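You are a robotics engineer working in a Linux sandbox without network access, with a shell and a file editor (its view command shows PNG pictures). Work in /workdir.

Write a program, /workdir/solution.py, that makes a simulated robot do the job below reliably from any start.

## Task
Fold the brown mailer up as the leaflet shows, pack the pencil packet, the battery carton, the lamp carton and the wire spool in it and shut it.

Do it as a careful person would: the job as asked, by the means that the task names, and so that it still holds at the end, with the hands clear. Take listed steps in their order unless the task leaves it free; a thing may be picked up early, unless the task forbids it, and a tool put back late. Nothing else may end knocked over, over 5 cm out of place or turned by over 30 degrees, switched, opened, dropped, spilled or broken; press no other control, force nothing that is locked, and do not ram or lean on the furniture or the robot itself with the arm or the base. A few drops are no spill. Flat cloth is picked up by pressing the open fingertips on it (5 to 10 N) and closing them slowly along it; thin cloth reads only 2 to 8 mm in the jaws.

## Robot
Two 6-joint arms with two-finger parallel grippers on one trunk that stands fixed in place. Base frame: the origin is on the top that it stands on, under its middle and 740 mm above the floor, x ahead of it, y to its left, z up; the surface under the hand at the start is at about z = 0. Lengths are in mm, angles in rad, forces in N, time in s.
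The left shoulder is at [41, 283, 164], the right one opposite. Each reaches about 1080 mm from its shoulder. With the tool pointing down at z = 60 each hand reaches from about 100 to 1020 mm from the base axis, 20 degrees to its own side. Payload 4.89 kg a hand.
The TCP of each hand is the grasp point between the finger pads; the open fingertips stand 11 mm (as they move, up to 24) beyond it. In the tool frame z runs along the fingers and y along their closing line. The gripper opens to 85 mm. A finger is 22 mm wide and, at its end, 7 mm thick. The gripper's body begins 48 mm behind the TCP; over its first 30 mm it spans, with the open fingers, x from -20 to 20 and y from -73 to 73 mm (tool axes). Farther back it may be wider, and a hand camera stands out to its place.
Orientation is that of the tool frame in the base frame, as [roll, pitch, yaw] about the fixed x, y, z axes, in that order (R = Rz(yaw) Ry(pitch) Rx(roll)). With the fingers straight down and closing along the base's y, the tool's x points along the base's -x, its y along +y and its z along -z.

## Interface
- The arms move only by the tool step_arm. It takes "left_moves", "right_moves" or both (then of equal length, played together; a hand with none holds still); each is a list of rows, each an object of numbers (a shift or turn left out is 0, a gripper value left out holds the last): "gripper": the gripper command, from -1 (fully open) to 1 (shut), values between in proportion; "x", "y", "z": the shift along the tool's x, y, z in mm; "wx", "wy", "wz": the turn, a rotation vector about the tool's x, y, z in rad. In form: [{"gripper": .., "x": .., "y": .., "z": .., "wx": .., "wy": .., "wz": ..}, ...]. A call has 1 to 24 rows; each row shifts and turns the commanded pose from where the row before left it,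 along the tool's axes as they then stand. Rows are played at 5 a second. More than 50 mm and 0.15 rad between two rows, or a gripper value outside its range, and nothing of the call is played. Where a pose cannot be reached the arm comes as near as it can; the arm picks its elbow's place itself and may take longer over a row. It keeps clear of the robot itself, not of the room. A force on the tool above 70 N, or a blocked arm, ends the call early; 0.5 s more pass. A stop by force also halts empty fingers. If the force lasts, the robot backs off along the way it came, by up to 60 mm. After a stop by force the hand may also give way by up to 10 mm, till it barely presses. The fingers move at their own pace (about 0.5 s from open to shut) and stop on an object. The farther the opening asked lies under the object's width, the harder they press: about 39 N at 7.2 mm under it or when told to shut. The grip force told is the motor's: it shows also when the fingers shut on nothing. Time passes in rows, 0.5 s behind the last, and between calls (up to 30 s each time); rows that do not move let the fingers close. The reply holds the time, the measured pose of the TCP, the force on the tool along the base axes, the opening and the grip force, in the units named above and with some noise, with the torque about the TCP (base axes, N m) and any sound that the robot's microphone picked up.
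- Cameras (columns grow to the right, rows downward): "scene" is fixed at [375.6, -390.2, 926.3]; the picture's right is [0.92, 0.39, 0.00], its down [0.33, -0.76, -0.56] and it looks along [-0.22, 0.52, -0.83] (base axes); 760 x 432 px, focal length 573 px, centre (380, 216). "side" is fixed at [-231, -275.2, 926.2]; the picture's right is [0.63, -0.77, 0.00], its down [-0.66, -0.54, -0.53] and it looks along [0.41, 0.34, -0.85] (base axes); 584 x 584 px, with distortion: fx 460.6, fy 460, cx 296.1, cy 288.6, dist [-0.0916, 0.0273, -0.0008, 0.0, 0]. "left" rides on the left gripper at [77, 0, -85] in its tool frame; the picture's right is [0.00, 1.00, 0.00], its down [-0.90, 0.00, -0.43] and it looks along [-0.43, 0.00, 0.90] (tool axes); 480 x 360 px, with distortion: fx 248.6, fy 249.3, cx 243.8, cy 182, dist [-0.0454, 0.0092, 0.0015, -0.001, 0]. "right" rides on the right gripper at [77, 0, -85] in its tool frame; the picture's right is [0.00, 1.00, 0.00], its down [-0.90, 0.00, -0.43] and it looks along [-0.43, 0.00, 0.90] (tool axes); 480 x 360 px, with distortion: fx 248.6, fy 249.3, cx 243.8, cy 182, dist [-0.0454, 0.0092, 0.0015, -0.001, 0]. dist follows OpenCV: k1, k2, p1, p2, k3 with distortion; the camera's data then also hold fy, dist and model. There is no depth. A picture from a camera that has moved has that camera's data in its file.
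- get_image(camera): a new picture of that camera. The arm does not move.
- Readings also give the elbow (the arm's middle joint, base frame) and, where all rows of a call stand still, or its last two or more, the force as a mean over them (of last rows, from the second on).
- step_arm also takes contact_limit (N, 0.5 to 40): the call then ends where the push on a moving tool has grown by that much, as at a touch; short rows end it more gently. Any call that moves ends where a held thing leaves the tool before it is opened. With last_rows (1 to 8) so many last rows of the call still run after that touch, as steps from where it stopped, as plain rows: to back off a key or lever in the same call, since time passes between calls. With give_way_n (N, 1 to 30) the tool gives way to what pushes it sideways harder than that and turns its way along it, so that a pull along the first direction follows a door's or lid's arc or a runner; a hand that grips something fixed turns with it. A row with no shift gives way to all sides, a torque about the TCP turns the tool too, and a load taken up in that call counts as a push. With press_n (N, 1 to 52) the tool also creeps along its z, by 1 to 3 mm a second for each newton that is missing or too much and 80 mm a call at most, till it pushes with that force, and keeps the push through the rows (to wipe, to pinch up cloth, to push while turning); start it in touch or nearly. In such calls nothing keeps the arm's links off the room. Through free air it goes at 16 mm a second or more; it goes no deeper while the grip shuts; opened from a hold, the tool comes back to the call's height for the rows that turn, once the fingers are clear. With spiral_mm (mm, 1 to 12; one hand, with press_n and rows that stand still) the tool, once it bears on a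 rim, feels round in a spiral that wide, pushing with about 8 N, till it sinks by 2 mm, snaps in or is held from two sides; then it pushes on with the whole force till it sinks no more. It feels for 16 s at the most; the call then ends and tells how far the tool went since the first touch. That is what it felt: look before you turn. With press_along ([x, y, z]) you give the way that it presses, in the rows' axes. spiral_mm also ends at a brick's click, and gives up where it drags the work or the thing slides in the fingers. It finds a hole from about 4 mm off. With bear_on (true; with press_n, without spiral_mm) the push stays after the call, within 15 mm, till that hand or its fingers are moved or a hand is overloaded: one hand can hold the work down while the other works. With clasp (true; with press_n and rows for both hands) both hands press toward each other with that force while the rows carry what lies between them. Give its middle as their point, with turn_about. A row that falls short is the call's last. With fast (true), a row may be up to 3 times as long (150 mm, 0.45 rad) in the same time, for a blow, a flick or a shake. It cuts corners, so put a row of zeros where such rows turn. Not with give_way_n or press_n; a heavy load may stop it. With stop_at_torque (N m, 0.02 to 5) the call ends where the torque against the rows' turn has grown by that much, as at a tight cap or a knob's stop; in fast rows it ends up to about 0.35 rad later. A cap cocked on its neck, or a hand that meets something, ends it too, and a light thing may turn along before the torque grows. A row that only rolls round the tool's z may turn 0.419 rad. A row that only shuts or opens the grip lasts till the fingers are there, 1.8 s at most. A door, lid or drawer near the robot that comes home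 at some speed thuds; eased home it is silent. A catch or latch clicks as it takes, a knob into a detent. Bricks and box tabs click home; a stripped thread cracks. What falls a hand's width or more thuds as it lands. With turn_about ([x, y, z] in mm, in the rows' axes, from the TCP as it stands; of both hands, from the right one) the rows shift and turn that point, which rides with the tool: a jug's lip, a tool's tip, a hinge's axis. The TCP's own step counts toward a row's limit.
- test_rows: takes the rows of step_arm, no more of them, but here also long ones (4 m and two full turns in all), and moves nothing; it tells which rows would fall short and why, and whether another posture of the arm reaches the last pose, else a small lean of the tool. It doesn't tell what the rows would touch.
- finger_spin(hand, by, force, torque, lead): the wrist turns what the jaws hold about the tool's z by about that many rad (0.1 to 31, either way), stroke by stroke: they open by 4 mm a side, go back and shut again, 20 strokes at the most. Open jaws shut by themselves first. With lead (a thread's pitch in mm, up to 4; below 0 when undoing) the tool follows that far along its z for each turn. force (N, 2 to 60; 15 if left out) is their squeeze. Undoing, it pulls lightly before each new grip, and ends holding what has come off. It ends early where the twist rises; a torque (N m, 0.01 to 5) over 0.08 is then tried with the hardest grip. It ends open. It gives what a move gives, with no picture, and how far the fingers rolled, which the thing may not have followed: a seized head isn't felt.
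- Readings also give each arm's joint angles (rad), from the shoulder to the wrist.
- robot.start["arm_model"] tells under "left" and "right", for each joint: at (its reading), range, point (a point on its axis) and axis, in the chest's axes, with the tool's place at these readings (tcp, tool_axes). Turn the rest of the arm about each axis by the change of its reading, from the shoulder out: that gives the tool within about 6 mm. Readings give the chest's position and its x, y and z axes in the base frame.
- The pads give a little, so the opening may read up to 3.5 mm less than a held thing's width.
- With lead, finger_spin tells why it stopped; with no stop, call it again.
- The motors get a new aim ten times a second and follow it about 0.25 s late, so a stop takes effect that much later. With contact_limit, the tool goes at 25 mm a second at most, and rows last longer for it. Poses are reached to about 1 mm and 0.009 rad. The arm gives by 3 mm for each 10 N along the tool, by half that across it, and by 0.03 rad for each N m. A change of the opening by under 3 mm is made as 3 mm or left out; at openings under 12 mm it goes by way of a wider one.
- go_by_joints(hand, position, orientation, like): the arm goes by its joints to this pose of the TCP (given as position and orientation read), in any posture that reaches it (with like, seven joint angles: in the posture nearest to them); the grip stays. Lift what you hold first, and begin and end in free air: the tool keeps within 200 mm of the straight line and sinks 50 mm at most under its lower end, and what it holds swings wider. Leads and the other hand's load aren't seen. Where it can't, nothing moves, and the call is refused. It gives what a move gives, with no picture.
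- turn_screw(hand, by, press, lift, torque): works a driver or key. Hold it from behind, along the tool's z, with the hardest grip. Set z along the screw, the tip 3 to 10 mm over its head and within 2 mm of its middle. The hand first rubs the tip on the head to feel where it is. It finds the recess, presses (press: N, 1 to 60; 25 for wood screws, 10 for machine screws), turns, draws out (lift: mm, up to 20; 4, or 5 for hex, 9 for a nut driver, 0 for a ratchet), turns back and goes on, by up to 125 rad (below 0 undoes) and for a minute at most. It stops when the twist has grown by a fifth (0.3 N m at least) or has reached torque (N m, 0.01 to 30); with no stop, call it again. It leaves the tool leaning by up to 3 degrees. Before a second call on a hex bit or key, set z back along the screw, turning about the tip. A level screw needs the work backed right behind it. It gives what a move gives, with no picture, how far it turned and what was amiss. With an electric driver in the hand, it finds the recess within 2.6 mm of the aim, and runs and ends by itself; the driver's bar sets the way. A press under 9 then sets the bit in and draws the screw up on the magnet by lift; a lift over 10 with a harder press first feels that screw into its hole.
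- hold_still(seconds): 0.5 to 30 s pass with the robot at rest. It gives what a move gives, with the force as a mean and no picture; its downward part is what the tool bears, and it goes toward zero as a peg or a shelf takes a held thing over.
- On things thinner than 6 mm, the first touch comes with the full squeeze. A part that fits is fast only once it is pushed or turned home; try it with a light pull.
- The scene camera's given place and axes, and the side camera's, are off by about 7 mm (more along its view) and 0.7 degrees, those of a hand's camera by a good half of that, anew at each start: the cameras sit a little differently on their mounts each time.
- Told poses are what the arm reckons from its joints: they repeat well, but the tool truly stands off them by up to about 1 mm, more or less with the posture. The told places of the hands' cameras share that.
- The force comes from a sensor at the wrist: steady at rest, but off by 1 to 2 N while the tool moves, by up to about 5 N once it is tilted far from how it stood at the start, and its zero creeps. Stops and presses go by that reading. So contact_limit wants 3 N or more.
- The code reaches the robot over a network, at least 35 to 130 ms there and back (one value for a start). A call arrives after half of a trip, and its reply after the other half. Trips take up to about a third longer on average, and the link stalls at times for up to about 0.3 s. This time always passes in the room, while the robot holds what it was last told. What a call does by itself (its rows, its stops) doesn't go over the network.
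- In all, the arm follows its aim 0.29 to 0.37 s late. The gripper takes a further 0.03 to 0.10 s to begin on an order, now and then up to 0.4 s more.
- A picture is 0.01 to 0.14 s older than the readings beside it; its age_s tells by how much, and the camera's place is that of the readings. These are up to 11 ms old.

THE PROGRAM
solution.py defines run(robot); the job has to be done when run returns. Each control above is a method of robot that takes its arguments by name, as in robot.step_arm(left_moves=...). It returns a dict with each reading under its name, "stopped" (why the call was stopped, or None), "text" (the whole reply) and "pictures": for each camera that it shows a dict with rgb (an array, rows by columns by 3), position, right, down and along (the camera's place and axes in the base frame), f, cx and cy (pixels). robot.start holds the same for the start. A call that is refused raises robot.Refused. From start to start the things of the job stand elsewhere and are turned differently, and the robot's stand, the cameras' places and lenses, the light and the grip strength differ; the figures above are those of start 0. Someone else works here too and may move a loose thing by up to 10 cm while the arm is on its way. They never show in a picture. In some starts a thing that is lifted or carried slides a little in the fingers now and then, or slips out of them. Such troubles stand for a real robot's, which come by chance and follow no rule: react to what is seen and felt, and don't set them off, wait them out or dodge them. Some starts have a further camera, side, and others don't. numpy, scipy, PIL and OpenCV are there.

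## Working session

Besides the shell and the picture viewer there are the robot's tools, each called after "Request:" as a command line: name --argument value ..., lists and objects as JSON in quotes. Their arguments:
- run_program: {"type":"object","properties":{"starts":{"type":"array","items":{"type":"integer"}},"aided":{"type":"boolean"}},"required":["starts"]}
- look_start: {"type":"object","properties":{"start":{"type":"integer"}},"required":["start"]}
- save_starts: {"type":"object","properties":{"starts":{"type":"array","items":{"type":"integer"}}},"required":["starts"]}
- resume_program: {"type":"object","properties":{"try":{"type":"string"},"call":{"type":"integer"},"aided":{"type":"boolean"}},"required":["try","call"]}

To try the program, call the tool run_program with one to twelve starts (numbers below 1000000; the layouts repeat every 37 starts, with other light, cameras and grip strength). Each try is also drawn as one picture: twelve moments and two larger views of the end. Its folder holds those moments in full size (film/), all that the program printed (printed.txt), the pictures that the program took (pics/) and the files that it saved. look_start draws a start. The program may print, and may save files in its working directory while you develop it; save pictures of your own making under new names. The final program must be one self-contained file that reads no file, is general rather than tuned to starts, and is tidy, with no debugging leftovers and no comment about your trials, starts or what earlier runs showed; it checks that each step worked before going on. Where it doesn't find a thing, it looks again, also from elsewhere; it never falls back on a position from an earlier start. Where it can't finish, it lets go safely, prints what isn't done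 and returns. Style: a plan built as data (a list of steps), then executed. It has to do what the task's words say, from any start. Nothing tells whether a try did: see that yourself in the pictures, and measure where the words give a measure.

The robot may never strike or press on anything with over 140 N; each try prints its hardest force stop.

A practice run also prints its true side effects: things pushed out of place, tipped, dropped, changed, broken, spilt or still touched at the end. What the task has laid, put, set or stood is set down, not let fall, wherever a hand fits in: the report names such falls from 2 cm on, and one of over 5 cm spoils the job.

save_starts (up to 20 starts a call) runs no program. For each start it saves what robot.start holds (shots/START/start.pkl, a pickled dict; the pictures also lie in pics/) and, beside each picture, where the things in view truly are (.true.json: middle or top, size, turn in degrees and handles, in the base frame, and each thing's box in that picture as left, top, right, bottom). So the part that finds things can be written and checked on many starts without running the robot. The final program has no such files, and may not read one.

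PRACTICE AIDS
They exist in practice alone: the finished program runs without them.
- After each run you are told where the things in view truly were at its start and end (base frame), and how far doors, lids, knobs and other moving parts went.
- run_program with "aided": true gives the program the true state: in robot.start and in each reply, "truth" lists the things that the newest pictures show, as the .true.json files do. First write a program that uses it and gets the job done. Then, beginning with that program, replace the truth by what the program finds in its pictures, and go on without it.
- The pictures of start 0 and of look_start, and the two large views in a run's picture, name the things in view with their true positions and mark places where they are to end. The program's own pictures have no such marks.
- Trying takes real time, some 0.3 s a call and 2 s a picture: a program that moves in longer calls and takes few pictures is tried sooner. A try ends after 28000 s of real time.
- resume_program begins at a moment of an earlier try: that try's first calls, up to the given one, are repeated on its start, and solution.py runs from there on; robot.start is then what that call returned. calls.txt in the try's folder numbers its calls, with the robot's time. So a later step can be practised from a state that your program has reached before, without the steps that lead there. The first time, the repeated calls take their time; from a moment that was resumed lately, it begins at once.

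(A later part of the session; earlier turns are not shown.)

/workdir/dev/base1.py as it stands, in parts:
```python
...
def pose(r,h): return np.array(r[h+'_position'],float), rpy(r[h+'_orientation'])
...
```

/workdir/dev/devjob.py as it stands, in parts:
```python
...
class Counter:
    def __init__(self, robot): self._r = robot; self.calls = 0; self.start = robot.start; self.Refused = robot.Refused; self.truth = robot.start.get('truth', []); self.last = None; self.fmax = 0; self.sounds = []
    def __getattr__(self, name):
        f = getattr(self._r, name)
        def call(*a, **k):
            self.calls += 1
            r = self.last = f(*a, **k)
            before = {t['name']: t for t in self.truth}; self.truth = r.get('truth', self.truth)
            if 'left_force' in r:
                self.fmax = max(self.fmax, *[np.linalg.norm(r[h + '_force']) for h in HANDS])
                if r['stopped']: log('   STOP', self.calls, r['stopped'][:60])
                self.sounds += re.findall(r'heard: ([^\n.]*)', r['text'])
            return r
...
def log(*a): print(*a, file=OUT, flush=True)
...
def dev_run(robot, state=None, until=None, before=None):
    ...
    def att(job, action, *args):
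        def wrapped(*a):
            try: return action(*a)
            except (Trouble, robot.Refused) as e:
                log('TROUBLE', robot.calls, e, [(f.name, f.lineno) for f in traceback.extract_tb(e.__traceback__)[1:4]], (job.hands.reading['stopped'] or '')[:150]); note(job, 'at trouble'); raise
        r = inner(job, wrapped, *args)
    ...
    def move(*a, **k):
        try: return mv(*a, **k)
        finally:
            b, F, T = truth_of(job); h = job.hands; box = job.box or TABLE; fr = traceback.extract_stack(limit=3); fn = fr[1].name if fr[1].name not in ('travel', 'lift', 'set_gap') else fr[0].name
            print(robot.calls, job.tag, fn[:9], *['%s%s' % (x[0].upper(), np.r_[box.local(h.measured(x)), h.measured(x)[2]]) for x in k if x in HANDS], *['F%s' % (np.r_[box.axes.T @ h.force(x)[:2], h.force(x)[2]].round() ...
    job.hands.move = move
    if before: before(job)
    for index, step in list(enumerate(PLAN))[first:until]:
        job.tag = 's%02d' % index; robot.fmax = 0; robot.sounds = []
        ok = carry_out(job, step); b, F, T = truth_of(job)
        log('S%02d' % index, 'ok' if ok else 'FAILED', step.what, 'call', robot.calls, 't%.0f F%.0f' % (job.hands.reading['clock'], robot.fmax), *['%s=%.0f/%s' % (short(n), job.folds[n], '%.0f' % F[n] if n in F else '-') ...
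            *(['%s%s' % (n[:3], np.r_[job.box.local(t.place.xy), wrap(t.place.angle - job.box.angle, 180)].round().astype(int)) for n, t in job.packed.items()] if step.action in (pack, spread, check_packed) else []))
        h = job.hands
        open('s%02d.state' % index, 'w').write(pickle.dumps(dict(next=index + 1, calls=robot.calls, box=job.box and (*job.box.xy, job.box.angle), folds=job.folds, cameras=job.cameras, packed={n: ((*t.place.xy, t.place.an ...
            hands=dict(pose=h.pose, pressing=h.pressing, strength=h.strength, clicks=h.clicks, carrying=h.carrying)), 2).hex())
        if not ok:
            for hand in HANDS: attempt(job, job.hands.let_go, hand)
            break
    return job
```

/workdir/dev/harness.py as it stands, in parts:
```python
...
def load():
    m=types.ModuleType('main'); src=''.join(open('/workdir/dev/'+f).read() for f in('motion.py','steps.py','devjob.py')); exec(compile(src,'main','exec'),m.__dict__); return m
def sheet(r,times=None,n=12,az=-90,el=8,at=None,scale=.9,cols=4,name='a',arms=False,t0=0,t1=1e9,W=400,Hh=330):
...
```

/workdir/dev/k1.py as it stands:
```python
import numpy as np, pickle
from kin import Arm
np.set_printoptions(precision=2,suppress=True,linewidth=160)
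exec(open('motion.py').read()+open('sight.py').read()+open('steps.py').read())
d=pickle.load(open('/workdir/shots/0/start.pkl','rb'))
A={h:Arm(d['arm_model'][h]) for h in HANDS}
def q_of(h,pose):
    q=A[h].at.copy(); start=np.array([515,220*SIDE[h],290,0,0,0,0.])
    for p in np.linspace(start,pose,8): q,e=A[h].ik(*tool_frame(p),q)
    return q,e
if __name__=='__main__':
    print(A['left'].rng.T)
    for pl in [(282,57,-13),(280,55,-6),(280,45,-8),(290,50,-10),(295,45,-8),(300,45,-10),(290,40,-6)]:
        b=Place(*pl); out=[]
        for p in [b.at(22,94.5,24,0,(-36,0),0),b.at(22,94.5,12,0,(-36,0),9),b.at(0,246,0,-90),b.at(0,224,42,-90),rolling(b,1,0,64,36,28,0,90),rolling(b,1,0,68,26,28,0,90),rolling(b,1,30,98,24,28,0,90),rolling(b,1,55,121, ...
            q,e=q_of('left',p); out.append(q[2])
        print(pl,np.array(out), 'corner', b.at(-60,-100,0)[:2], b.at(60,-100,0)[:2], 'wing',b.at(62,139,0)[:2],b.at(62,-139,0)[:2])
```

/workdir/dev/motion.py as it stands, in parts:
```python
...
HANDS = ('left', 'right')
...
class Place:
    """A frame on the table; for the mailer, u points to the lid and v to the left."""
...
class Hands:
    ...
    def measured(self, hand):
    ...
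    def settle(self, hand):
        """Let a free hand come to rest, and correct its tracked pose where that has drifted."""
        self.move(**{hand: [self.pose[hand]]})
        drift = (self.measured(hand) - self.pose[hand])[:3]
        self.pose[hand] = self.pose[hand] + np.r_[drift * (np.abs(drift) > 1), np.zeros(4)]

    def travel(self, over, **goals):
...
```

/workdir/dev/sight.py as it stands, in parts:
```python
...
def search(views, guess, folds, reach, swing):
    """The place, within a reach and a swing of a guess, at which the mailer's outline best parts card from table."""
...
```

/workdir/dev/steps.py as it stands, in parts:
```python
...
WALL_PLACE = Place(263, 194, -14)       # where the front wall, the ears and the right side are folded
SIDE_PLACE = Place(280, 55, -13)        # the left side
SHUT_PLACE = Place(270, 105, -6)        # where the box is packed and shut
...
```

```bash
cd /workdir/dev; python3 - <<'E'
s=open('steps.py').read()
s=s.replace("SIDE_PLACE = Place(280, 55, -13) ","SIDE_PLACE = Place(305, 52, -9)  ")
open('steps.py','w').write(s)
s=open('motion.py').read()
s=s.replace('''        drift = (self.measured(hand) - self.pose[hand])[:3]
        self.pose[hand] = self.pose[hand] + np.r_[drift * (np.abs(drift) > 1), np.zeros(4)]
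''','''        drift = self.measured(hand) - self.pose[hand]
        self.pose[hand] = self.pose[hand] + drift * (np.abs(drift) > 1)
''')
open('motion.py','w').write(s)
s=open('devjob.py').read()
s=s.replace("(job.hands.reading['stopped'] or '')[:150]); note","(job.hands.reading['stopped'] or re.sub(r'\\n(left|right|chest|clock).*', '', job.hands.reading['text']))[:300]); note")
s=s.replace("                if r['stopped']: log(","                self.qmax = np.maximum(self.qmax, [r[h + '_joint angles'][3] for h in HANDS])\n                if r['stopped']: log(")
s=s.replace("self.fmax = 0; self.sounds = []\n    def __getattr__","self.fmax = 0; self.sounds = []; self.qmax = [0, 0]\n    def __getattr__")
s=s.replace("robot.fmax = 0; robot.sounds = []","robot.fmax = 0; robot.sounds = []; robot.qmax = [0, 0]")
s=s.replace("'t%.0f F%.0f' % (job.hands.reading['clock'], robot.fmax)","'t%.0f F%.0f' % (job.hands.reading['clock'], robot.fmax), 'q%.2f' % max(robot.qmax) * (max(robot.qmax) > 2.7 and 1 or 0)")
open('devjob.py','w').write(s)
E
./mk dev 101_start42 s11 17
```

```text
S11 ok fold the right side call 262 t444 F34 row=90/- rwt=90/86 riw=90/- click, click
```

Request:
resume_program --try "101_start42" --call 262 --aided true

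```text
start 42: the program ran to its end; ended at 608 s after 111 calls; force stops 0; side effects: none; picture: runs/102_start42/film.png
truly, at the start (base frame, mm): brown mailer middle [92.0, 197.0, 2.0], turned -116.0 degrees; pencil packet middle [227.0, -154.0, 13.0], turned -87.0 degrees; brown mailer inside top [96.0, 195.0, 3.0], turned -116.0 degrees; battery carton middle [165.0, -142.0, 14.0], turned -95.0 degrees; lamp carton middle [102.0, -164.0, 13.0], turned -84.0 degrees; wire spool middle [37.0, -146.0, 14.0], turned -90.0 degrees; mailer leaflet middle [536.0, 100.0, 133.0], turned -81.0 degrees; calculator middle [620.0, -475.0, 10.0], turned -102.0 degrees; orange t-shirt middle [359.0, -441.0, 39.0], its own corners (two of the hem, then the upper outer ends) [[419.0, -417.0, 5.0], [368.0, -464.0, 5.0], [251.0, -431.0, 5.0], [334.0, -402.0, 5.0]], the middle of its top edge [343.0, -419.0, 80.0], 17% lying open; shirt tub middle [340.0, -455.0, 35.0], turned 0.0 degrees; grey work board middle [555.0, 155.0, 700.0], turned -90.0 degrees; brown mailer left lid wing middle [302.0, 217.0, 2.0], turned to 0.0 degrees (shut 90.0, open 0.0); brown mailer tuck flap middle [329.0, 80.0, 2.0], turned to -0.0 degrees (shut 90.0, open 0.0)
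truly, at the end (base frame, mm): brown mailer middle [270.0, 106.0, 2.0], turned -96.0 degrees; pencil packet middle [276.0, 137.0, 12.0], turned -6.0 degrees; brown mailer inside top [274.0, 105.0, 3.0], turned -96.0 degrees; battery carton middle [165.0, -142.0, 14.0], turned -95.0 degrees; lamp carton middle [102.0, -164.0, 13.0], turned -84.0 degrees; wire spool middle [37.0, -146.0, 14.0], turned -90.0 degrees; brown mailer left lid wing middle [352.0, 208.0, 121.0], turned to -0.5 degrees (shut 90.0, open 0.0); brown mailer tuck flap middle [358.0, 97.0, 204.0], turned to 0.5 degrees (shut 90.0, open 0.0); brown mailer lid middle [341.0, 99.0, 121.0], turned to -11.2 degrees (shut 90.0, open 0.0); brown mailer left wall top middle [279.0, 201.0, 65.0], turned to 87.0 degrees (shut 90.0, open 0.0); brown mailer left inner wall middle [279.0, 197.0, 34.0], turned to 92.3 degrees (shut 90.0, open 0.0); brown mailer left outer wall middle [279.0, 204.0, 33.0], turned to 89.6 degrees (shut 90.0, open 0.0); brown mailer left back ear middle [312.0, 197.0, 32.0], turned to 89.5 degrees (shut 90.0, open 0.0); brown mailer left front ear middle [246.0, 204.0, 32.0], turned to 89.5 degrees (shut 90.0, open 0.0); brown mailer back wall middle [329.0, 100.0, 33.0], turned to 89.2 degrees (shut 90.0, open 0.0); brown mailer front wall middle [210.0, 112.0, 33.0], turned to 89.3 degrees (shut 90.0, open 0.0)
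truly, parts that move: brown mailer left lid wing turns from 90 (shut) to 0 (open) degrees: 0 at the start, -0.5 to 0.2 on the way, -0.5 at the end; brown mailer tuck flap turns from 90 (shut) to 0 (open) degrees: -0 at the start, -0 to 0.5 on the way, 0.5 at the end; brown mailer right outer wall turns from 90 (shut) to 0 (open) degrees: -0.1 at the start, -0.1 to 97.5 on the way, 89.6 at the end; brown mailer right wall top turns from 90 (shut) to 0 (open) degrees: 1 at the start, 0.5 to 86.6 on the way, 82.9 at the end; brown mailer right inner wall turns from 90 (shut) to 0 (open) degrees: -0 at the start, -0 to 133.5 on the way, 96.4 at the end; brown mailer right back ear turns from 90 (shut) to 0 (open) degrees: 80.3 at the start, 80.2 to 106.3 on the way, 89.5 at the end; brown mailer right front ear turns from 90 (shut) to 0 (open) degrees: 80.9 at the start, 80.8 to 112.7 on the way, 89.5 at the end; brown mailer right lid wing turns from 90 (shut) to 0 (open) degrees: 0.1 at the start, -1.4 to 0.1 on the way, -1.2 at the end
```

```bash
cd /workdir/dev; ./T 20 'TROUBLE|DRIFT|STOP|^S' 170;  ./W 102 's14 (sink|let)' 'fw|bw|lwt|liw|low' 20
```

```text
== 102_start42
S12 ok square the left front ear call 280 t474 F20 lfe=89/-
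S13 ok square the left back ear call 286 t486 F18 lbe=87/-
 STOP 323 stopped in row 1 (left hand): the held thing left the tool; 
 STOP 324 stopped in row 2 (left hand): the held thing left the tool; 
S14 ok fold the left side call 338 t559 F41 q2.74 low=90/- lwt=90/- liw=90/- click, click
S15 ok slide the box to the tray call 352 t581 F15 
 STOP 368 stopped in row 7 (left hand): the force on the tool changed 
S16 ok pack the pencil packet call 373 t608 F2 pen[1 31 0]
== 102_start42
320 sink_side L[21.3 84.6 29.9] F[-1 0 2] F[-1 -5 16] w30/10 [1 -1 0] bw=87.6 fw=87.6 liw=125 low=89 lwt=24
321 sink_side L[22 83.8 25.8] F[-1 0 4] F[-1 -4 16] w30/10 [1 -1 0] bw=87.6 fw=87.6 liw=132 low=90 lwt=22
322 sink_side L[21.4 86.3 25] F[0 1 1] F[0 -3 13] w25/10 [0 -1 0] bw=87.6 fw=87.6 liw=134 low=90 lwt=25
326 sink_side L[21.9 88.3 24.7] F[0 1 1] F[1 -2 14] w22/10 [0 0 0] bw=87.6 fw=87.6 liw=132 low=90 lwt=31
327 sink_side L[21.7 90 24.7] F[0 0 2] F[1 -2 14] w19/10 [0 0 0] bw=87.6 fw=88.2 liw=129 low=90 lwt=38
328 sink_side L[21.8 94.9 25] F[0 2 1] F[0 -2 14] w9/10 [0 0 0] bw=88.2 fw=88.2 liw=123 low=90 lwt=56
329 sink_side L[21.7 94 24.8] F[-2 -3 1] F[0 -1 14] w14/10 [0 0 0] bw=88.2 fw=88.2 liw=124 low=90 lwt=50
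330 sink_side L[22 94.7 24.7] F[-2 -2 1] F[0 -1 14] w10/10 [0 0 0] bw=88.2 fw=88.3 liw=123 low=90 lwt=55
331 sink_side L[21.5 95.6 12.7] F[0 -2 41] F[0 -1 12] w10/10 [0 0 0] bw=88.3 fw=88.3 liw=92 low=90 lwt=88
332 sink_side L[21 95.5 12.8] F[0 2 5] F[0 0 12] w10/10 [0 0 0] bw=88.3 fw=88.9 liw=92 low=90 lwt=88
333 sink_side L[20.5 95.5 13.4] F[0 1 2] F[1 -1 14] w16/10 [0 0 0] bw=88.9 fw=88.9 liw=92 low=90 lwt=87
334 sink_side L[21.8 88.5 22.5] F[-1 0 1] F[0 -1 14] w32/10 [0 0 0] bw=88.9 fw=88.9 liw=92 low=90 lwt=87
```

```bash
cd /workdir/dev; ./mk dev
```

```text
(no output)
```

Request:
run_program --starts '[39,47,38,40,41,43]' --aided true

```text
start 39: the program ran to its end; ended at 911 s after 556 calls; force stops 0; side effects: none; picture: runs/103_start39/film.png
truly, at the start (base frame, mm): brown mailer middle [158.0, 210.0, 2.0], turned -99.0 degrees; pencil packet middle [211.0, -168.0, 13.0], turned -87.0 degrees; brown mailer inside top [162.0, 209.0, 3.0], turned -99.0 degrees; battery carton middle [149.0, -156.0, 14.0], turned -95.0 degrees; lamp carton middle [86.0, -178.0, 13.0], turned -84.0 degrees; wire spool middle [21.0, -159.0, 14.0], turned -90.0 degrees; mailer leaflet middle [551.0, 135.0, 133.0], turned -109.0 degrees; orange t-shirt middle [359.0, -441.0, 39.0], its own corners (two of the hem, then the upper outer ends) [[419.0, -417.0, 5.0], [368.0, -464.0, 5.0], [251.0, -431.0, 5.0], [334.0, -402.0, 5.0]], the middle of its top edge [343.0, -419.0, 80.0], 17% lying open; grey work board middle [555.0, 155.0, 700.0], turned -90.0 degrees; brown mailer tuck flap middle [420.0, 169.0, 2.0], turned to -0.0 degrees (shut 90.0, open 0.0); shirt tub middle [340.0, -455.0, 35.0], turned 0.0 degrees; calculator middle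 [620.0, -475.0, 10.0], turned -102.0 degrees; brown mailer lid middle [335.0, 182.0, 2.0], turned to -0.0 degrees (shut 90.0, open 0.0); brown mailer left lid wing middle [353.0, 291.0, 2.0], turned to 0.0 degrees (shut 90.0, open 0.0); small generator middle [475.0, 43.0, 723.0], turned 90.0 degrees; brown mailer right lid wing middle [319.0, 73.0, 2.0], turned to 0.0 degrees (shut 90.0, open 0.0)
truly, at the end (base frame, mm): brown mailer middle [276.0, 105.0, 2.0], turned -96.0 degrees; pencil packet middle [286.0, 160.0, 12.0], turned -6.0 degrees; battery carton middle [294.0, 48.0, 13.0], turned 3.0 degrees; lamp carton middle [290.0, 99.0, 12.0], turned -6.0 degrees; wire spool middle [240.0, 75.0, 13.0], turned -109.0 degrees; brown mailer right wall top middle [265.0, 10.0, 65.0], turned to 85.0 degrees (shut 90.0, open 0.0); brown mailer left wall top middle [286.0, 200.0, 65.0], turned to 85.0 degrees (shut 90.0, open 0.0); brown mailer right lid wing middle [266.0, 18.0, 39.0], turned to 89.1 degrees (shut 90.0, open 0.0); brown mailer right outer wall middle [265.0, 7.0, 33.0], turned to 89.6 degrees (shut 90.0, open 0.0); brown mailer right inner wall middle [265.0, 14.0, 34.0], turned to 94.3 degrees (shut 90.0, open 0.0); brown mailer left back ear middle [318.0, 196.0, 31.0], turned to 89.5 degrees (shut 90.0, open 0.0); brown mailer left outer wall middle [287.0, 203.0, 33.0], turned to 89.6 degrees (shut 90.0, open 0.0); brown mailer left lid wing middle [286.0, 192.0, 39.0], turned to 89.1 degrees (shut 90.0, open 0.0); brown mailer left inner wall middle [286.0, 196.0, 34.0], turned to 94.3 degrees (shut 90.0, open 0.0); brown mailer right front ear middle [232.0, 14.0, 32.0], turned to 89.5 degrees (shut 90.0, open 0.0); brown mailer left front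 ear middle [253.0, 203.0, 32.0], turned to 89.5 degrees (shut 90.0, open 0.0)
truly, parts that move: brown mailer tuck flap turns from 90 (shut) to 0 (open) degrees: -0 at the start, -41.7 to 116.8 on the way, 88.3 at the end; brown mailer lid turns from 90 (shut) to 0 (open) degrees: -0 at the start, -58.3 to 91.3 on the way, 91.3 at the end; brown mailer left lid wing turns from 90 (shut) to 0 (open) degrees: 0 at the start, -0.5 to 172 on the way, 89.1 at the end; brown mailer right lid wing turns from 90 (shut) to 0 (open) degrees: 0 at the start, -2.2 to 172 on the way, 89.1 at the end; brown mailer back wall turns from 90 (shut) to 0 (open) degrees: -0 at the start, -0 to 147.3 on the way, 91 at the end; brown mailer left back ear turns from 90 (shut) to 0 (open) degrees: 0 at the start, -26.7 to 172 on the way, 89.5 at the end; brown mailer left outer wall turns from 90 (shut) to 0 (open) degrees: -0 at the start, -0 to 90.5 on the way, 89.6 at the end; brown mailer left wall top turns from 90 (shut) to 0 (open) degrees: 0 at the start, 0 to 86.5 on the way, 85 at the end

start 47: the program ran to its end; ended at 956 s after 551 calls; force stops 0; side effects: none; picture: runs/103_start47/film.png
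truly, at the start (base frame, mm): brown mailer middle [122.0, 227.0, 2.0], turned -87.0 degrees; pencil packet middle [224.0, -162.0, 13.0], turned -87.0 degrees; brown mailer inside top [126.0, 227.0, 3.0], turned -87.0 degrees; battery carton middle [162.0, -150.0, 14.0], turned -95.0 degrees; lamp carton middle [99.0, -172.0, 13.0], turned -84.0 degrees; wire spool middle [34.0, -154.0, 14.0], turned -90.0 degrees; mailer leaflet middle [539.0, 115.0, 133.0], turned -109.0 degrees; brown mailer tuck flap middle [386.0, 240.0, 2.0], turned to -0.0 degrees (shut 90.0, open 0.0); brown mailer lid middle [301.0, 236.0, 2.0], turned to -0.0 degrees (shut 90.0, open 0.0); brown mailer right lid wing middle [307.0, 126.0, 2.0], turned to 0.0 degrees (shut 90.0, open 0.0); brown mailer left lid wing middle [296.0, 346.0, 2.0], turned to 0.0 degrees (shut 90.0, open 0.0); orange t-shirt middle [359.0, -441.0, 39.0], its own corners (two of the hem, then the upper outer ends) [[419.0, -417.0, 5.0], [368.0, -464.0, 5.0], [251.0, -431.0, 5.0], [334.0, -402.0, 5.0]], the middle of its top edge [343.0, -419.0, 80.0], 17% lying open; brown mailer back wall middle [212.0, 232.0, 2.0], turned to -0.0 degrees (shut 90.0, open 0.0); calculator middle [620.0, -475.0, 10.0], turned -102.0 degrees; shirt tub middle [340.0, -455.0, 35.0], turned 0.0 degrees; brown mailer right back ear middle [217.0, 110.0, 2.0], turned to 0.0 degrees (shut 90.0, open 0.0)
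truly, at the end (base frame, mm): brown mailer middle [277.0, 105.0, 2.0], turned -97.0 degrees; pencil packet middle [287.0, 160.0, 12.0], turned -6.0 degrees; brown mailer inside top [280.0, 105.0, 3.0], turned -97.0 degrees; battery carton middle [293.0, 48.0, 13.0], turned 0.0 degrees; lamp carton middle [296.0, 106.0, 12.0], turned -7.0 degrees; wire spool middle [245.0, 80.0, 13.0], turned -113.0 degrees; brown mailer right wall top middle [265.0, 11.0, 65.0], turned to 78.7 degrees (shut 90.0, open 0.0); brown mailer left wall top middle [288.0, 200.0, 65.0], turned to 86.1 degrees (shut 90.0, open 0.0); brown mailer right back ear middle [297.0, 7.0, 31.0], turned to 89.5 degrees (shut 90.0, open 0.0); brown mailer right lid wing middle [267.0, 19.0, 39.0], turned to 89.3 degrees (shut 90.0, open 0.0); brown mailer right outer wall middle [265.0, 8.0, 33.0], turned to 89.7 degrees (shut 90.0, open 0.0); brown mailer right inner wall middle [265.0, 15.0, 35.0], turned to 100.5 degrees (shut 90.0, open 0.0); brown mailer left back ear middle [320.0, 196.0, 31.0], turned to 89.5 degrees (shut 90.0, open 0.0); brown mailer left outer wall middle [288.0, 203.0, 33.0], turned to 89.6 degrees (shut 90.0, open 0.0); brown mailer left lid wing middle [288.0, 192.0, 39.0], turned to 89.6 degrees (shut 90.0, open 0.0); brown mailer left inner wall middle [288.0, 196.0, 34.0], turned to 93.2 degrees (shut 90.0, open 0.0)
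truly, parts that move: brown mailer tuck flap turns from 90 (shut) to 0 (open) degrees: -0 at the start, -41.7 to 117.2 on the way, 88.3 at the end; brown mailer lid turns from 90 (shut) to 0 (open) degrees: -0 at the start, -59.6 to 91.3 on the way, 91.3 at the end; brown mailer right lid wing turns from 90 (shut) to 0 (open) degrees: 0 at the start, -2 to 172 on the way, 89.3 at the end; brown mailer left lid wing turns from 90 (shut) to 0 (open) degrees: 0 at the start, -0.2 to 172 on the way, 89.6 at the end; brown mailer back wall turns from 90 (shut) to 0 (open) degrees: -0 at the start, -0 to 147.8 on the way, 91 at the end; brown mailer right back ear turns from 90 (shut) to 0 (open) degrees: 0 at the start, -28.1 to 160.7 on the way, 89.5 at the end; brown mailer left back ear turns from 90 (shut) to 0 (open) degrees: 0 at the start, -28.1 to 170.5 on the way, 89.5 at the end; brown mailer right outer wall turns from 90 (shut) to 0 (open) degrees: -0 at the start, -0.2 to 98.5 on the way, 89.7 at the end
While trying to pack the battery carton: stopped in row 6 (left hand): the held thing left the tool; the commanded pose is now the measured one.

start 38: the program ran to its end; ended at 917 s after 562 calls; force stops 0; side effects: none; picture: runs/103_start38/film.png
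truly, at the start (base frame, mm): brown mailer middle [79.0, 240.0, 2.0], turned -80.0 degrees; pencil packet middle [220.0, -180.0, 13.0], turned -87.0 degrees; brown mailer inside top [83.0, 241.0, 3.0], turned -80.0 degrees; battery carton middle [158.0, -168.0, 14.0], turned -95.0 degrees; lamp carton middle [95.0, -191.0, 13.0], turned -84.0 degrees; wire spool middle [30.0, -173.0, 14.0], turned -90.0 degrees; mailer leaflet middle [534.0, 112.0, 133.0], turned -86.0 degrees; brown mailer tuck flap middle [339.0, 288.0, 2.0], turned to -0.0 degrees (shut 90.0, open 0.0); brown mailer lid middle [255.0, 273.0, 2.0], turned to -0.0 degrees (shut 90.0, open 0.0); brown mailer right lid wing middle [276.0, 164.0, 2.0], turned to 0.0 degrees (shut 90.0, open 0.0); orange t-shirt middle [359.0, -441.0, 39.0], its own corners (two of the hem, then the upper outer ends) [[419.0, -417.0, 5.0], [368.0, -464.0, 5.0], [251.0, -431.0, 5.0], [334.0, -402.0, 5.0]], the middle of its top edge [343.0, -419.0, 80.0], 17% lying open; brown mailer left lid wing middle [236.0, 381.0, 2.0], turned to 0.0 degrees (shut 90.0, open 0.0); shirt tub middle [340.0, -455.0, 35.0], turned 0.0 degrees; calculator middle [620.0, -475.0, 10.0], turned -102.0 degrees; brown mailer back wall middle [168.0, 256.0, 2.0], turned to -0.0 degrees (shut 90.0, open 0.0); brown mailer right back ear middle [189.0, 137.0, 2.0], turned to 0.0 degrees (shut 90.0, open 0.0)
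truly, at the end (base frame, mm): brown mailer middle [276.0, 104.0, 2.0], turned -97.0 degrees; pencil packet middle [286.0, 162.0, 12.0], turned -5.0 degrees; brown mailer inside top [280.0, 104.0, 3.0], turned -97.0 degrees; battery carton middle [294.0, 43.0, 13.0], turned 1.0 degrees; lamp carton middle [296.0, 109.0, 12.0], turned -8.0 degrees; wire spool middle [246.0, 81.0, 13.0], turned -109.0 degrees; brown mailer right wall top middle [264.0, 10.0, 65.0], turned to 83.9 degrees (shut 90.0, open 0.0); brown mailer left wall top middle [288.0, 199.0, 64.0], turned to 93.2 degrees (shut 90.0, open 0.0); brown mailer right back ear middle [296.0, 6.0, 31.0], turned to 89.5 degrees (shut 90.0, open 0.0); brown mailer right lid wing middle [266.0, 18.0, 39.0], turned to 89.1 degrees (shut 90.0, open 0.0); brown mailer right outer wall middle [264.0, 7.0, 33.0], turned to 89.6 degrees (shut 90.0, open 0.0); brown mailer right inner wall middle [264.0, 14.0, 34.0], turned to 95.4 degrees (shut 90.0, open 0.0); brown mailer left back ear middle [320.0, 195.0, 31.0], turned to 89.5 degrees (shut 90.0, open 0.0); brown mailer left outer wall middle [288.0, 202.0, 33.0], turned to 89.6 degrees (shut 90.0, open 0.0); brown mailer left lid wing middle [288.0, 191.0, 39.0], turned to 89.0 degrees (shut 90.0, open 0.0); brown mailer left inner wall middle [288.0, 195.0, 33.0], turned to 86.2 degrees (shut 90.0, open 0.0)
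truly, parts that move: brown mailer tuck flap turns from 90 (shut) to 0 (open) degrees: -0 at the start, -42.4 to 117.1 on the way, 88.4 at the end; brown mailer lid turns from 90 (shut) to 0 (open) degrees: -0 at the start, -59.5 to 91.2 on the way, 91.2 at the end; brown mailer right lid wing turns from 90 (shut) to 0 (open) degrees: 0 at the start, -0.1 to 172 on the way, 89.1 at the end; brown mailer left lid wing turns from 90 (shut) to 0 (open) degrees: 0 at the start, -0.5 to 172 on the way, 89 at the end; brown mailer back wall turns from 90 (shut) to 0 (open) degrees: -0 at the start, -0.1 to 147.5 on the way, 91.1 at the end; brown mailer right back ear turns from 90 (shut) to 0 (open) degrees: 0 at the start, -27.3 to 158.9 on the way, 89.5 at the end; brown mailer left back ear turns from 90 (shut) to 0 (open) degrees: 0 at the start, -27.3 to 171.4 on the way, 89.5 at the end; brown mailer right outer wall turns from 90 (shut) to 0 (open) degrees: -0 at the start, -0.1 to 97.5 on the way, 89.6 at the end

start 40: the program ran to its end; ended at 937 s after 561 calls; force stops 0; side effects: none; picture: runs/103_start40/film.png
truly, at the start (base frame, mm): brown mailer middle [104.0, 230.0, 2.0], turned -104.0 degrees; pencil packet middle [215.0, -165.0, 13.0], turned -87.0 degrees; brown mailer inside top [107.0, 229.0, 3.0], turned -104.0 degrees; battery carton middle [153.0, -153.0, 14.0], turned -95.0 degrees; lamp carton middle [90.0, -175.0, 13.0], turned -84.0 degrees; wire spool middle [25.0, -157.0, 14.0], turned -90.0 degrees; mailer leaflet middle [594.0, 144.0, 133.0], turned -99.0 degrees; brown mailer tuck flap middle [361.0, 167.0, 2.0], turned to -0.0 degrees (shut 90.0, open 0.0); calculator middle [620.0, -475.0,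 10.0], turned -102.0 degrees; grey work board middle [555.0, 155.0, 700.0], turned -90.0 degrees; brown mailer left lid wing middle [305.0, 294.0, 2.0], turned to 0.0 degrees (shut 90.0, open 0.0); brown mailer lid middle [278.0, 187.0, 2.0], turned to -0.0 degrees (shut 90.0, open 0.0); orange t-shirt middle [359.0, -441.0, 39.0], its own corners (two of the hem, then the upper outer ends) [[419.0, -417.0, 5.0], [368.0, -464.0, 5.0], [251.0, -430.0, 5.0], [334.0, -402.0, 5.0]], the middle of its top edge [343.0, -419.0, 80.0], 17% lying open; small generator middle [475.0, 43.0, 723.0], turned 90.0 degrees; spindle cap middle [475.0, -131.0, 700.0], turned 90.0 degrees; brown mailer right lid wing middle [252.0, 80.0, 2.0], turned to 0.0 degrees (shut 90.0, open 0.0)
truly, at the end (base frame, mm): brown mailer middle [275.0, 102.0, 2.0], turned -96.0 degrees; pencil packet middle [284.0, 156.0, 12.0], turned -6.0 degrees; brown mailer inside top [279.0, 102.0, 3.0], turned -96.0 degrees; battery carton middle [296.0, 41.0, 13.0], turned 6.0 degrees; lamp carton middle [297.0, 102.0, 12.0], turned -5.0 degrees; wire spool middle [244.0, 78.0, 13.0], turned -107.0 degrees; brown mailer right wall top middle [266.0, 7.0, 65.0], turned to 84.4 degrees (shut 90.0, open 0.0); brown mailer left wall top middle [284.0, 197.0, 65.0], turned to 85.5 degrees (shut 90.0, open 0.0); brown mailer right back ear middle [298.0, 4.0, 31.0], turned to 89.5 degrees (shut 90.0, open 0.0); brown mailer right lid wing middle [267.0, 15.0, 39.0], turned to 89.4 degrees (shut 90.0, open 0.0); brown mailer right outer wall middle [265.0, 4.0, 33.0], turned to 89.6 degrees (shut 90.0, open 0.0); brown mailer right inner wall middle [266.0, 11.0, 34.0], turned to 94.9 degrees (shut 90.0, open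 0.0); brown mailer left back ear middle [316.0, 194.0, 31.0], turned to 89.5 degrees (shut 90.0, open 0.0); brown mailer left outer wall middle [285.0, 200.0, 33.0], turned to 89.6 degrees (shut 90.0, open 0.0); brown mailer left lid wing middle [284.0, 189.0, 39.0], turned to 89.1 degrees (shut 90.0, open 0.0); brown mailer left inner wall middle [284.0, 193.0, 34.0], turned to 93.8 degrees (shut 90.0, open 0.0)
truly, parts that move: brown mailer tuck flap turns from 90 (shut) to 0 (open) degrees: -0 at the start, -42 to 116.7 on the way, 88.2 at the end; brown mailer left lid wing turns from 90 (shut) to 0 (open) degrees: 0 at the start, -0.4 to 172 on the way, 89.1 at the end; brown mailer lid turns from 90 (shut) to 0 (open) degrees: -0 at the start, -59.5 to 91.4 on the way, 91.4 at the end; brown mailer right lid wing turns from 90 (shut) to 0 (open) degrees: 0 at the start, 0 to 172 on the way, 89.4 at the end; brown mailer left back ear turns from 90 (shut) to 0 (open) degrees: 0 at the start, -25.5 to 172 on the way, 89.5 at the end; brown mailer back wall turns from 90 (shut) to 0 (open) degrees: -0 at the start, -0 to 146.8 on the way, 90.9 at the end; brown mailer right back ear turns from 90 (shut) to 0 (open) degrees: 0 at the start, -25.5 to 157.9 on the way, 89.5 at the end; brown mailer left outer wall turns from 90 (shut) to 0 (open) degrees: -0 at the start, -0 to 90.5 on the way, 89.6 at the end

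start 41: the program ran to its end; ended at 848 s after 537 calls; force stops 0; side effects: none; picture: runs/103_start41/film.png
truly, at the start (base frame, mm): brown mailer middle [49.0, 176.0, 2.0], turned -128.0 degrees; pencil packet middle [215.0, -165.0, 13.0], turned -87.0 degrees; brown mailer inside top [52.0, 174.0, 3.0], turned -128.0 degrees; battery carton middle [153.0, -153.0, 14.0], turned -95.0 degrees; lamp carton middle [90.0, -175.0, 13.0], turned -84.0 degrees; wire spool middle [25.0, -157.0, 14.0], turned -90.0 degrees; mailer leaflet middle [619.0, 70.0, 133.0], turned -91.0 degrees; calculator middle [620.0, -475.0, 10.0], turned -102.0 degrees; orange t-shirt middle [359.0, -441.0, 39.0], its own corners (two of the hem, then the upper outer ends) [[419.0, -417.0, 5.0], [368.0, -464.0, 5.0], [251.0, -430.0, 5.0], [334.0, -402.0, 5.0]], the middle of its top edge [343.0, -419.0, 80.0], 17% lying open; shirt tub middle [340.0, -455.0, 35.0], turned 0.0 degrees; grey work board middle [555.0, 155.0, 700.0], turned -90.0 degrees; brown mailer left lid wing middle [259.0, 151.0, 2.0], turned to 0.0 degrees (shut 90.0, open 0.0); brown mailer tuck flap middle [257.0, 12.0, 2.0], turned to -0.0 degrees (shut 90.0, open 0.0); small generator middle [475.0, 43.0, 723.0], turned 90.0 degrees; rotor hub middle [475.0, -15.0, 701.0], turned -90.0 degrees; locking disc middle [475.0, -73.0, 696.0], turned -90.0 degrees
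truly, at the end (base frame, mm): brown mailer middle [276.0, 104.0, 2.0], turned -97.0 degrees; pencil packet middle [284.0, 161.0, 12.0], turned -4.0 degrees; brown mailer inside top [280.0, 104.0, 3.0], turned -97.0 degrees; battery carton middle [293.0, 46.0, 13.0], turned 1.0 degrees; lamp carton middle [296.0, 108.0, 12.0], turned -6.0 degrees; wire spool middle [245.0, 78.0, 13.0], turned -109.0 degrees; brown mailer right wall top middle [265.0, 10.0, 65.0], turned to 82.1 degrees (shut 90.0, open 0.0); brown mailer left wall top middle [287.0, 199.0, 65.0], turned to 86.0 degrees (shut 90.0, open 0.0); brown mailer right back ear middle [297.0, 6.0, 31.0], turned to 89.5 degrees (shut 90.0, open 0.0); brown mailer right lid wing middle [266.0, 17.0, 39.0], turned to 89.1 degrees (shut 90.0, open 0.0); brown mailer right outer wall middle [264.0, 6.0, 33.0], turned to 89.6 degrees (shut 90.0, open 0.0); brown mailer right inner wall middle [265.0, 13.0, 34.0], turned to 97.2 degrees (shut 90.0, open 0.0); brown mailer left back ear middle [319.0, 195.0, 31.0], turned to 89.5 degrees (shut 90.0, open 0.0); brown mailer left outer wall middle [287.0, 202.0, 33.0], turned to 89.6 degrees (shut 90.0, open 0.0); brown mailer left lid wing middle [287.0, 191.0, 39.0], turned to 89.1 degrees (shut 90.0, open 0.0); brown mailer left inner wall middle [286.0, 195.0, 34.0], turned to 93.3 degrees (shut 90.0, open 0.0)
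truly, parts that move: brown mailer left lid wing turns from 90 (shut) to 0 (open) degrees: 0 at the start, -0.5 to 172 on the way, 89.1 at the end; brown mailer tuck flap turns from 90 (shut) to 0 (open) degrees: -0 at the start, -41.8 to 116.6 on the way, 88.3 at the end; brown mailer left back ear turns from 90 (shut) to 0 (open) degrees: 0 at the start, -27.3 to 172 on the way, 89.5 at the end; brown mailer left inner wall turns from 90 (shut) to 0 (open) degrees: 0 at the start, 0 to 135 on the way, 93.3 at the end; brown mailer left wall top turns from 90 (shut) to 0 (open) degrees: 0 at the start, 0 to 87.7 on the way, 86 at the end; brown mailer left outer wall turns from 90 (shut) to 0 (open) degrees: -0 at the start, -0 to 90.5 on the way, 89.6 at the end; brown mailer back wall turns from 90 (shut) to 0 (open) degrees: -0 at the start, -0 to 147.5 on the way, 91 at the end; brown mailer lid turns from 90 (shut) to 0 (open) degrees: -0 at the start, -59.1 to 91.3 on the way, 91.3 at the end

start 43: the program ran to its end; ended at 847 s after 528 calls; force stops 0; side effects: none; picture: runs/103_start43/film.png
truly, at the start (base frame, mm): brown mailer middle [85.0, 191.0, 2.0], turned -104.0 degrees; pencil packet middle [226.0, -149.0, 13.0], turned -86.0 degrees; brown mailer inside top [89.0, 190.0, 3.0], turned -104.0 degrees; battery carton middle [164.0, -138.0, 14.0], turned -94.0 degrees; lamp carton middle [101.0, -161.0, 13.0], turned -83.0 degrees; wire spool middle [36.0, -144.0, 14.0], turned -89.0 degrees; mailer leaflet middle [541.0, 78.0, 133.0], turned -79.0 degrees; calculator middle [620.0, -475.0, 10.0], turned -102.0 degrees; brown mailer tuck flap middle [342.0, 129.0, 2.0], turned to -0.0 degrees (shut 90.0,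 open 0.0); brown mailer left lid wing middle [286.0, 256.0, 2.0], turned to 0.0 degrees (shut 90.0, open 0.0); orange t-shirt middle [359.0, -441.0, 39.0], its own corners (two of the hem, then the upper outer ends) [[419.0, -417.0, 5.0], [368.0, -464.0, 5.0], [251.0, -431.0, 5.0], [334.0, -402.0, 5.0]], the middle of its top edge [343.0, -419.0, 80.0], 17% lying open; brown mailer lid middle [259.0, 149.0, 2.0], turned to -0.0 degrees (shut 90.0, open 0.0); shirt tub middle [340.0, -455.0, 35.0], turned 0.0 degrees
truly, at the end (base frame, mm): brown mailer middle [276.0, 105.0, 2.0], turned -97.0 degrees; pencil packet middle [289.0, 162.0, 12.0], turned -4.0 degrees; brown mailer inside top [280.0, 105.0, 3.0], turned -97.0 degrees; battery carton middle [294.0, 47.0, 13.0], turned 2.0 degrees; lamp carton middle [298.0, 108.0, 12.0], turned -6.0 degrees; wire spool middle [247.0, 80.0, 13.0], turned -108.0 degrees; brown mailer right wall top middle [265.0, 11.0, 65.0], turned to 80.0 degrees (shut 90.0, open 0.0); brown mailer left wall top middle [287.0, 200.0, 64.0], turned to 93.6 degrees (shut 90.0, open 0.0); brown mailer right back ear middle [297.0, 7.0, 31.0], turned to 89.5 degrees (shut 90.0, open 0.0); brown mailer right lid wing middle [267.0, 18.0, 39.0], turned to 89.1 degrees (shut 90.0, open 0.0); brown mailer right outer wall middle [265.0, 7.0, 33.0], turned to 89.6 degrees (shut 90.0, open 0.0); brown mailer right inner wall middle [266.0, 14.0, 35.0], turned to 99.2 degrees (shut 90.0, open 0.0); brown mailer left back ear middle [319.0, 196.0, 31.0], turned to 89.5 degrees (shut 90.0, open 0.0); brown mailer left outer wall middle [287.0, 203.0, 33.0], turned to 89.6 degrees (shut 90.0, open 0.0); brown mailer left lid wing middle [287.0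, 192.0, 39.0], turned to 89.0 degrees (shut 90.0, open 0.0); brown mailer left inner wall middle [287.0, 196.0, 33.0], turned to 85.7 degrees (shut 90.0, open 0.0)
truly, parts that move: brown mailer tuck flap turns from 90 (shut) to 0 (open) degrees: -0 at the start, -41.7 to 116.4 on the way, 88.8 at the end; brown mailer left lid wing turns from 90 (shut) to 0 (open) degrees: 0 at the start, -0.5 to 172 on the way, 89 at the end; brown mailer lid turns from 90 (shut) to 0 (open) degrees: -0 at the start, -58.9 to 90.8 on the way, 90.8 at the end; brown mailer left back ear turns from 90 (shut) to 0 (open) degrees: 0 at the start, -26.2 to 172 on the way, 89.5 at the end; brown mailer right lid wing turns from 90 (shut) to 0 (open) degrees: 0 at the start, -1.4 to 172 on the way, 89.1 at the end; brown mailer back wall turns from 90 (shut) to 0 (open) degrees: -0 at the start, -0.1 to 147.2 on the way, 91.2 at the end; brown mailer left outer wall turns from 90 (shut) to 0 (open) degrees: -0 at the start, -0 to 90.4 on the way, 89.6 at the end; brown mailer right back ear turns from 90 (shut) to 0 (open) degrees: 0 at the start, -26.2 to 158.3 on the way, 89.5 at the end
```

```bash
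cd /workdir/dev; ./T 12 'TROUBLE|FAULT|FAILED|S27|q2' 200
```

```text
== 103_start38
S07 ok fold the right front ear call 169 t275 F34 q2.71 rfe=79/83
S08 ok fold the right back ear call 177 t295 F28 q2.71 rbe=81/81
S11 ok fold the right side call 294 t508 F44 q2.71 row=90/- rwt=90/87 riw=90/- click, click
S14 ok fold the left side call 366 t621 F38 q2.74 low=90/- lwt=90/- liw=90/- click, click
S27 ok take the hands away call 562 t917 F1 
== 103_start39
S07 ok fold the right front ear call 159 t262 F35 q2.71 rfe=79/82
S08 ok fold the right back ear call 167 t283 F31 q2.71 rbe=77/-
S11 ok fold the right side call 288 t503 F45 q2.71 row=90/- rwt=90/87 riw=90/- click, click
S14 ok fold the left side call 360 t616 F43 q2.75 low=90/- lwt=90/- liw=90/- click, click
S27 ok take the hands away call 556 t911 F1 
== 103_start40
S07 ok fold the right front ear call 161 t275 F35 q2.71 rfe=79/83
S08 ok fold the right back ear call 169 t296 F29 q2.71 rbe=79/-
S11 ok fold the right side call 291 t508 F48 q2.71 row=90/- rwt=90/86 riw=90/- click, click
S14 ok fold the left side call 363 t626 F43 q2.74 low=90/- lwt=90/- liw=90/- click, click
S27 ok take the hands away call 561 t936 F1 
== 103_start41
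S07 ok fold the right front ear call 170 t267 F38 q2.72 rfe=79/83
S08 ok fold the right back ear call 178 t287 F31 q2.71 rbe=79/-
S11 ok fold the right side call 266 t448 F36 q2.71 row=90/- rwt=90/85 riw=90/- click, click
S14 ok fold the left side call 341 t561 F42 q2.75 low=90/- lwt=90/- liw=90/- click, click
S27 ok take the hands away call 537 t848 F2 
== 103_start43
S07 ok fold the right front ear call 157 t254 F34 q2.72 rfe=79/82
S08 ok fold the right back ear call 165 t274 F29 q2.72 rbe=81/-
S11 ok fold the right side call 257 t442 F35 q2.71 row=90/- rwt=90/82 riw=90/- click, click
S14 ok fold the left side call 332 t556 F36 q2.75 low=90/- lwt=90/- liw=90/- click, click
S27 ok take the hands away call 528 t846 F1 
== 103_start47
S07 ok fold the right front ear call 164 t294 F32 q2.72 rfe=79/83
S08 ok fold the right back ear call 172 t315 F31 q2.72 rbe=81/-
S11 ok fold the right side call 267 t486 F37 q2.71 row=90/- rwt=90/81 riw=90/- click, click
S14 ok fold the left side call 342 t614 F43 q2.74 low=90/- lwt=90/87 liw=90/- click, click
TROUBLE 388 stopped in row 6 (left hand): the held thing left the tool; the commanded pose is now the measured one [('pack', 1168), ('travel', 220), ('move', 1499)] stopped in row 6 (left hand): the h
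FAULT ['stopped in row 6 (left hand): the held thing left the tool; the commanded pose is now the measured one']
S27 ok take the hands away call 551 t956 F2 
```

```bash
cd /workdir/dev; for s in 38 39 40 41 43 47; do ./W 103_start$s 's11 (sink|ease)' 'fw|bw|rwt|riw' 70 | grep -E '==|ease.* 5[2-9]\.|w[0-9]+/(9|10|8|7|6) .*' | grep -E '==|ease|F\[[-0-9]+ [-0-9]+ [0-9]{2}\] w'; done; grep -h "S01" ../runs/103*/log.txt; ./W 103_start47 's1[25] hold' 'rwt|riw' 12
```

```text
== 103_start38
260 sink_side R[21 -93.9 13.6] F[0 0 1] F[1 -9 34] w24/10 [2 1 0] bw=82.9 fw=88.2 riw=104 rwt=76
265 ease_wall L[-0.2 104 53.4] F[0 0 0] F[0 -1 1] w24/32 [1 -1 1] bw=84.1 fw=88.9 riw=103 rwt=54
273 sink_side R[19.1 -93.1 14.3] F[0 0 0] F[-5 -6 38] w24/10 [2 2 0] bw=82.3 fw=84.1 riw=110 rwt=70
286 sink_side R[20.9 -94.9 12.9] F[-1 1 3] F[-1 -13 42] w24/10 [2 0 0] bw=87.1 fw=88.2 riw=93 rwt=87
== 103_start39
243 ease_wall L[-0.2 104.6 54.1] F[-1 0 2] F[0 0 2] w24/37 [-1 1 0] bw=87.6 fw=84.7 riw=82 rwt=16
254 sink_side R[20.3 -94 14.5] F[0 0 1] F[-1 -9 36] w24/9 [-1 2 0] bw=82.9 fw=82.3 riw=111 rwt=68
259 ease_wall L[0 104.6 54.2] F[-2 1 4] F[0 -1 1] w24/33 [0 -1 0] bw=82.3 fw=82.3 riw=107 rwt=50
267 sink_side R[20.4 -94.5 14.4] F[0 1 3] F[0 -11 41] w24/9 [0 1 0] bw=82.9 fw=82.9 riw=109 rwt=71
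280 sink_side R[20.5 -94.3 13.1] F[0 1 2] F[-1 -11 43] w24/9 [1 1 0] bw=87.1 fw=88.8 riw=93 rwt=88
== 103_start40
248 ease_wall L[0.2 103.8 53.1] F[0 0 4] F[0 -1 3] w24/36 [2 1 0] bw=82.3 fw=87.1 riw=84 rwt=15
257 sink_side R[21.8 -95.2 16] F[0 1 6] F[0 -13 41] w24/10 [1 -1 0] bw=83.5 fw=88.2 riw=106 rwt=74
262 ease_wall L[-0.3 104.1 54.3] F[1 0 2] F[-1 0 1] w24/32 [2 -2 0] bw=84.1 fw=87.1 riw=102 rwt=57
270 sink_side R[20.6 -94.5 14.4] F[0 0 2] F[1 -11 41] w24/9 [2 1 0] bw=82.9 fw=87.1 riw=106 rwt=74
283 sink_side R[20.5 -94.6 13.8] F[0 1 4] F[-2 -13 46] w24/10 [1 0 0] bw=86.5 fw=88.9 riw=94 rwt=87
== 103_start41
249 ease_wall L[0.2 104.5 54.1] F[1 1 1] F[0 -2 2] w23/37 [0 0 -1] bw=87.6 fw=88.9 riw=85 rwt=15
258 sink_side R[21.5 -94.2 13.3] F[0 0 0] F[0 -10 34] w24/10 [0 0 0] bw=87.1 fw=88.2 riw=95 rwt=86
== 103_start43
238 ease_wall L[0.4 104.8 53.4] F[2 1 2] F[1 0 2] w23/36 [1 0 0] bw=88.2 fw=88.2 riw=84 rwt=15
249 sink_side R[20.6 -94.7 13.5] F[1 1 2] F[0 -7 34] w25/10 [0 0 1] bw=85.3 fw=88.2 riw=98 rwt=82
== 103_start47
246 ease_wall L[-0.1 104.7 53.9] F[-1 1 2] F[-1 -1 2] w23/36 [0 1 0] bw=88.8 fw=88.9 riw=82 rwt=19
259 sink_side R[21.6 -94.9 14.2] F[-1 0 0] F[4 -8 36] w23/10 [0 0 0] bw=86.5 fw=86.0 riw=98 rwt=82
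S01 ok find the blank call 25 t38 F2 
S01 ok find the blank call 25 t38 F1 
S01 ok find the blank call 25 t41 F1 
S01 ok find the blank call 25 t38 F1 
S01 ok find the blank call 25 t37 F1 
S01 ok find the blank call 25 t41 F1 
== 103_start47
271 hold_box R[0.1 -95 81.1] F[0 0 -1] F[-1 0 0] w0/36 [2 -1 0] riw=98 rwt=81
272 hold_box R[0.2 -95.1 32.8] F[0 0 -1] F[-1 0 0] w0/36 [2 -1 0] riw=98 rwt=81
274 hold_box R[0.1 -95 32.7] F[0 0 -1] F[-1 0 0] w0/10 [3 0 0] riw=100 rwt=81
275 hold_box R[82.3 -222.6 32.7] F[0 0 -1] F[-1 0 0] w0/10 [79 -128 3] riw=100 rwt=81
276 hold_box R[-0.2 -94.2 31.7] F[0 0 -1] F[-3 -3 16] w0/10 [3 0 0] riw=100 rwt=81
343 hold_box L[-24.1 275.4 199.5] F[1 0 0] F[-1 1 14] w0/10 [1 -1 1] riw=100 rwt=81
344 hold_box R[-2.7 -97.4 32.4] F[0 0 0] F[-1 1 -1] w0/10 [-1 -2 1] riw=100 rwt=81
345 hold_box R[-41.2 -50.3 32.5] F[0 0 0] F[-1 0 0] w0/10 [-44 44 4] riw=100 rwt=81
346 hold_box R[-0.2 -94.3 30.7] F[1 0 0] F[-3 -3 13] w0/10 [3 0 0] riw=100 rwt=81
```

```bash
cd /workdir/dev; python3 - <<'E'
import glob,re
for f in sorted(glob.glob('../runs/103*/log.txt')):
    print(f[8:19])
    for l in open(f):
        m=re.search(r'moved \[([^\]]*)\]',l)
        if m:
            v=[float(x) for x in m.group(1).split()]
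            if max(abs(v[0]),abs(v[1]))>8 or abs(v[2])>4: print(re.sub(' +',' ',l.rstrip())[:120])
E
sed -n '/^S16/,/^S17/p' ../runs/103_start47/log.txt | sed 's/  */ /g' | cut -c1-170
```

```text
103_start38
 look 38 r overhead (79 217|4) moved [16.1 20.4 -6.7] err [-0.2 -0.3 -0.2] n140/0.67 x2
 look 46 r overhead (71 208|1) moved [ 6.9 10.1 -3.1] err [ 0.3 0.2 -0.4] n138/0.68 x2
103_start39
 look 38 r overhead (81 223|-17) moved [ 8.6 19.4 -7.6] err [ 1.3 -0.4 0.4] n138/0.71 x2
103_start40
 look 37 r overhead (81 216|-16) moved [ 4.4 9. -2.9] err [-0.8 -2.4 0.6] n147/0.73 x2
103_start41
 look 37 r overhead (109 204|-34) moved [ -3.5 -27. 4.5] err [-0.3 1.1 0.1] n160/0.86 x2
103_start43
103_start47
 look 37 r overhead (84 226|-6) moved [19.7 26.4 -9.1] err [ 1.6 0.8 -0.4] n145/0.68 x2
 look 45 r overhead (77 215|-10) moved [ 8.2 11.7 -3.6] err [ 1.1 0.7 -0. ] n139/0.76 x2
S16 ok pack the pencil packet call 377 t668 F1 pen[ 4 33 1]
 thing 381 batt [ 160.3 -149.4 4.1 82.7] 0.80 30 err [-1.7 0.6 -0.4] off None
 thing 384 batt [ 160.6 -150.2 4.1 84.6] 0.94 30 err [-1.4 -0.2 -0.4] off None
 STOP 388 stopped in row 6 (left hand): the held thing left the tool; 
TROUBLE 388 stopped in row 6 (left hand): the held thing left the tool; the commanded pose is now the measured one [('pack', 1168), ('travel', 220), ('move', 1499)] stopp
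 685 at trouble (273 105|-6) rwt=79 rfe=90 riw=100 rbe=90 rw=-1 l=-11 L[2 0 0] R[-1 0 0] w0/0
FAULT ['stopped in row 6 (left hand): the held thing left the tool; the commanded pose is now the measured one']
 thing 394 batt [ 172.2 -136.4 4.1 108.5] 0.72 30 err [-1.8 0.6 -0.4] off None
 thing 397 batt [ 173.8 -137.1 4. 108. ] 0.86 30 err [-0.2 -0.1 -0.5] off None
 thing 404 batt [294.8 70.6 80.1 -7.4] 0.83 30 err [ 1.8 -0.4 -2.4] off [ 1.7 -0.4]
 STOP 406 stopped in row 7 (left hand): the force on the tool changed 
 look 411 l over_floor (273 107|-6) moved [ 0.2 0.2 -0. ] err [-0.2 1.6 -0.1] n279/0.93 x2
S17 ok pack the battery carton call 411 t719 F2 pen[ 3 32 -1] bat[ 21 -33 -1]
```

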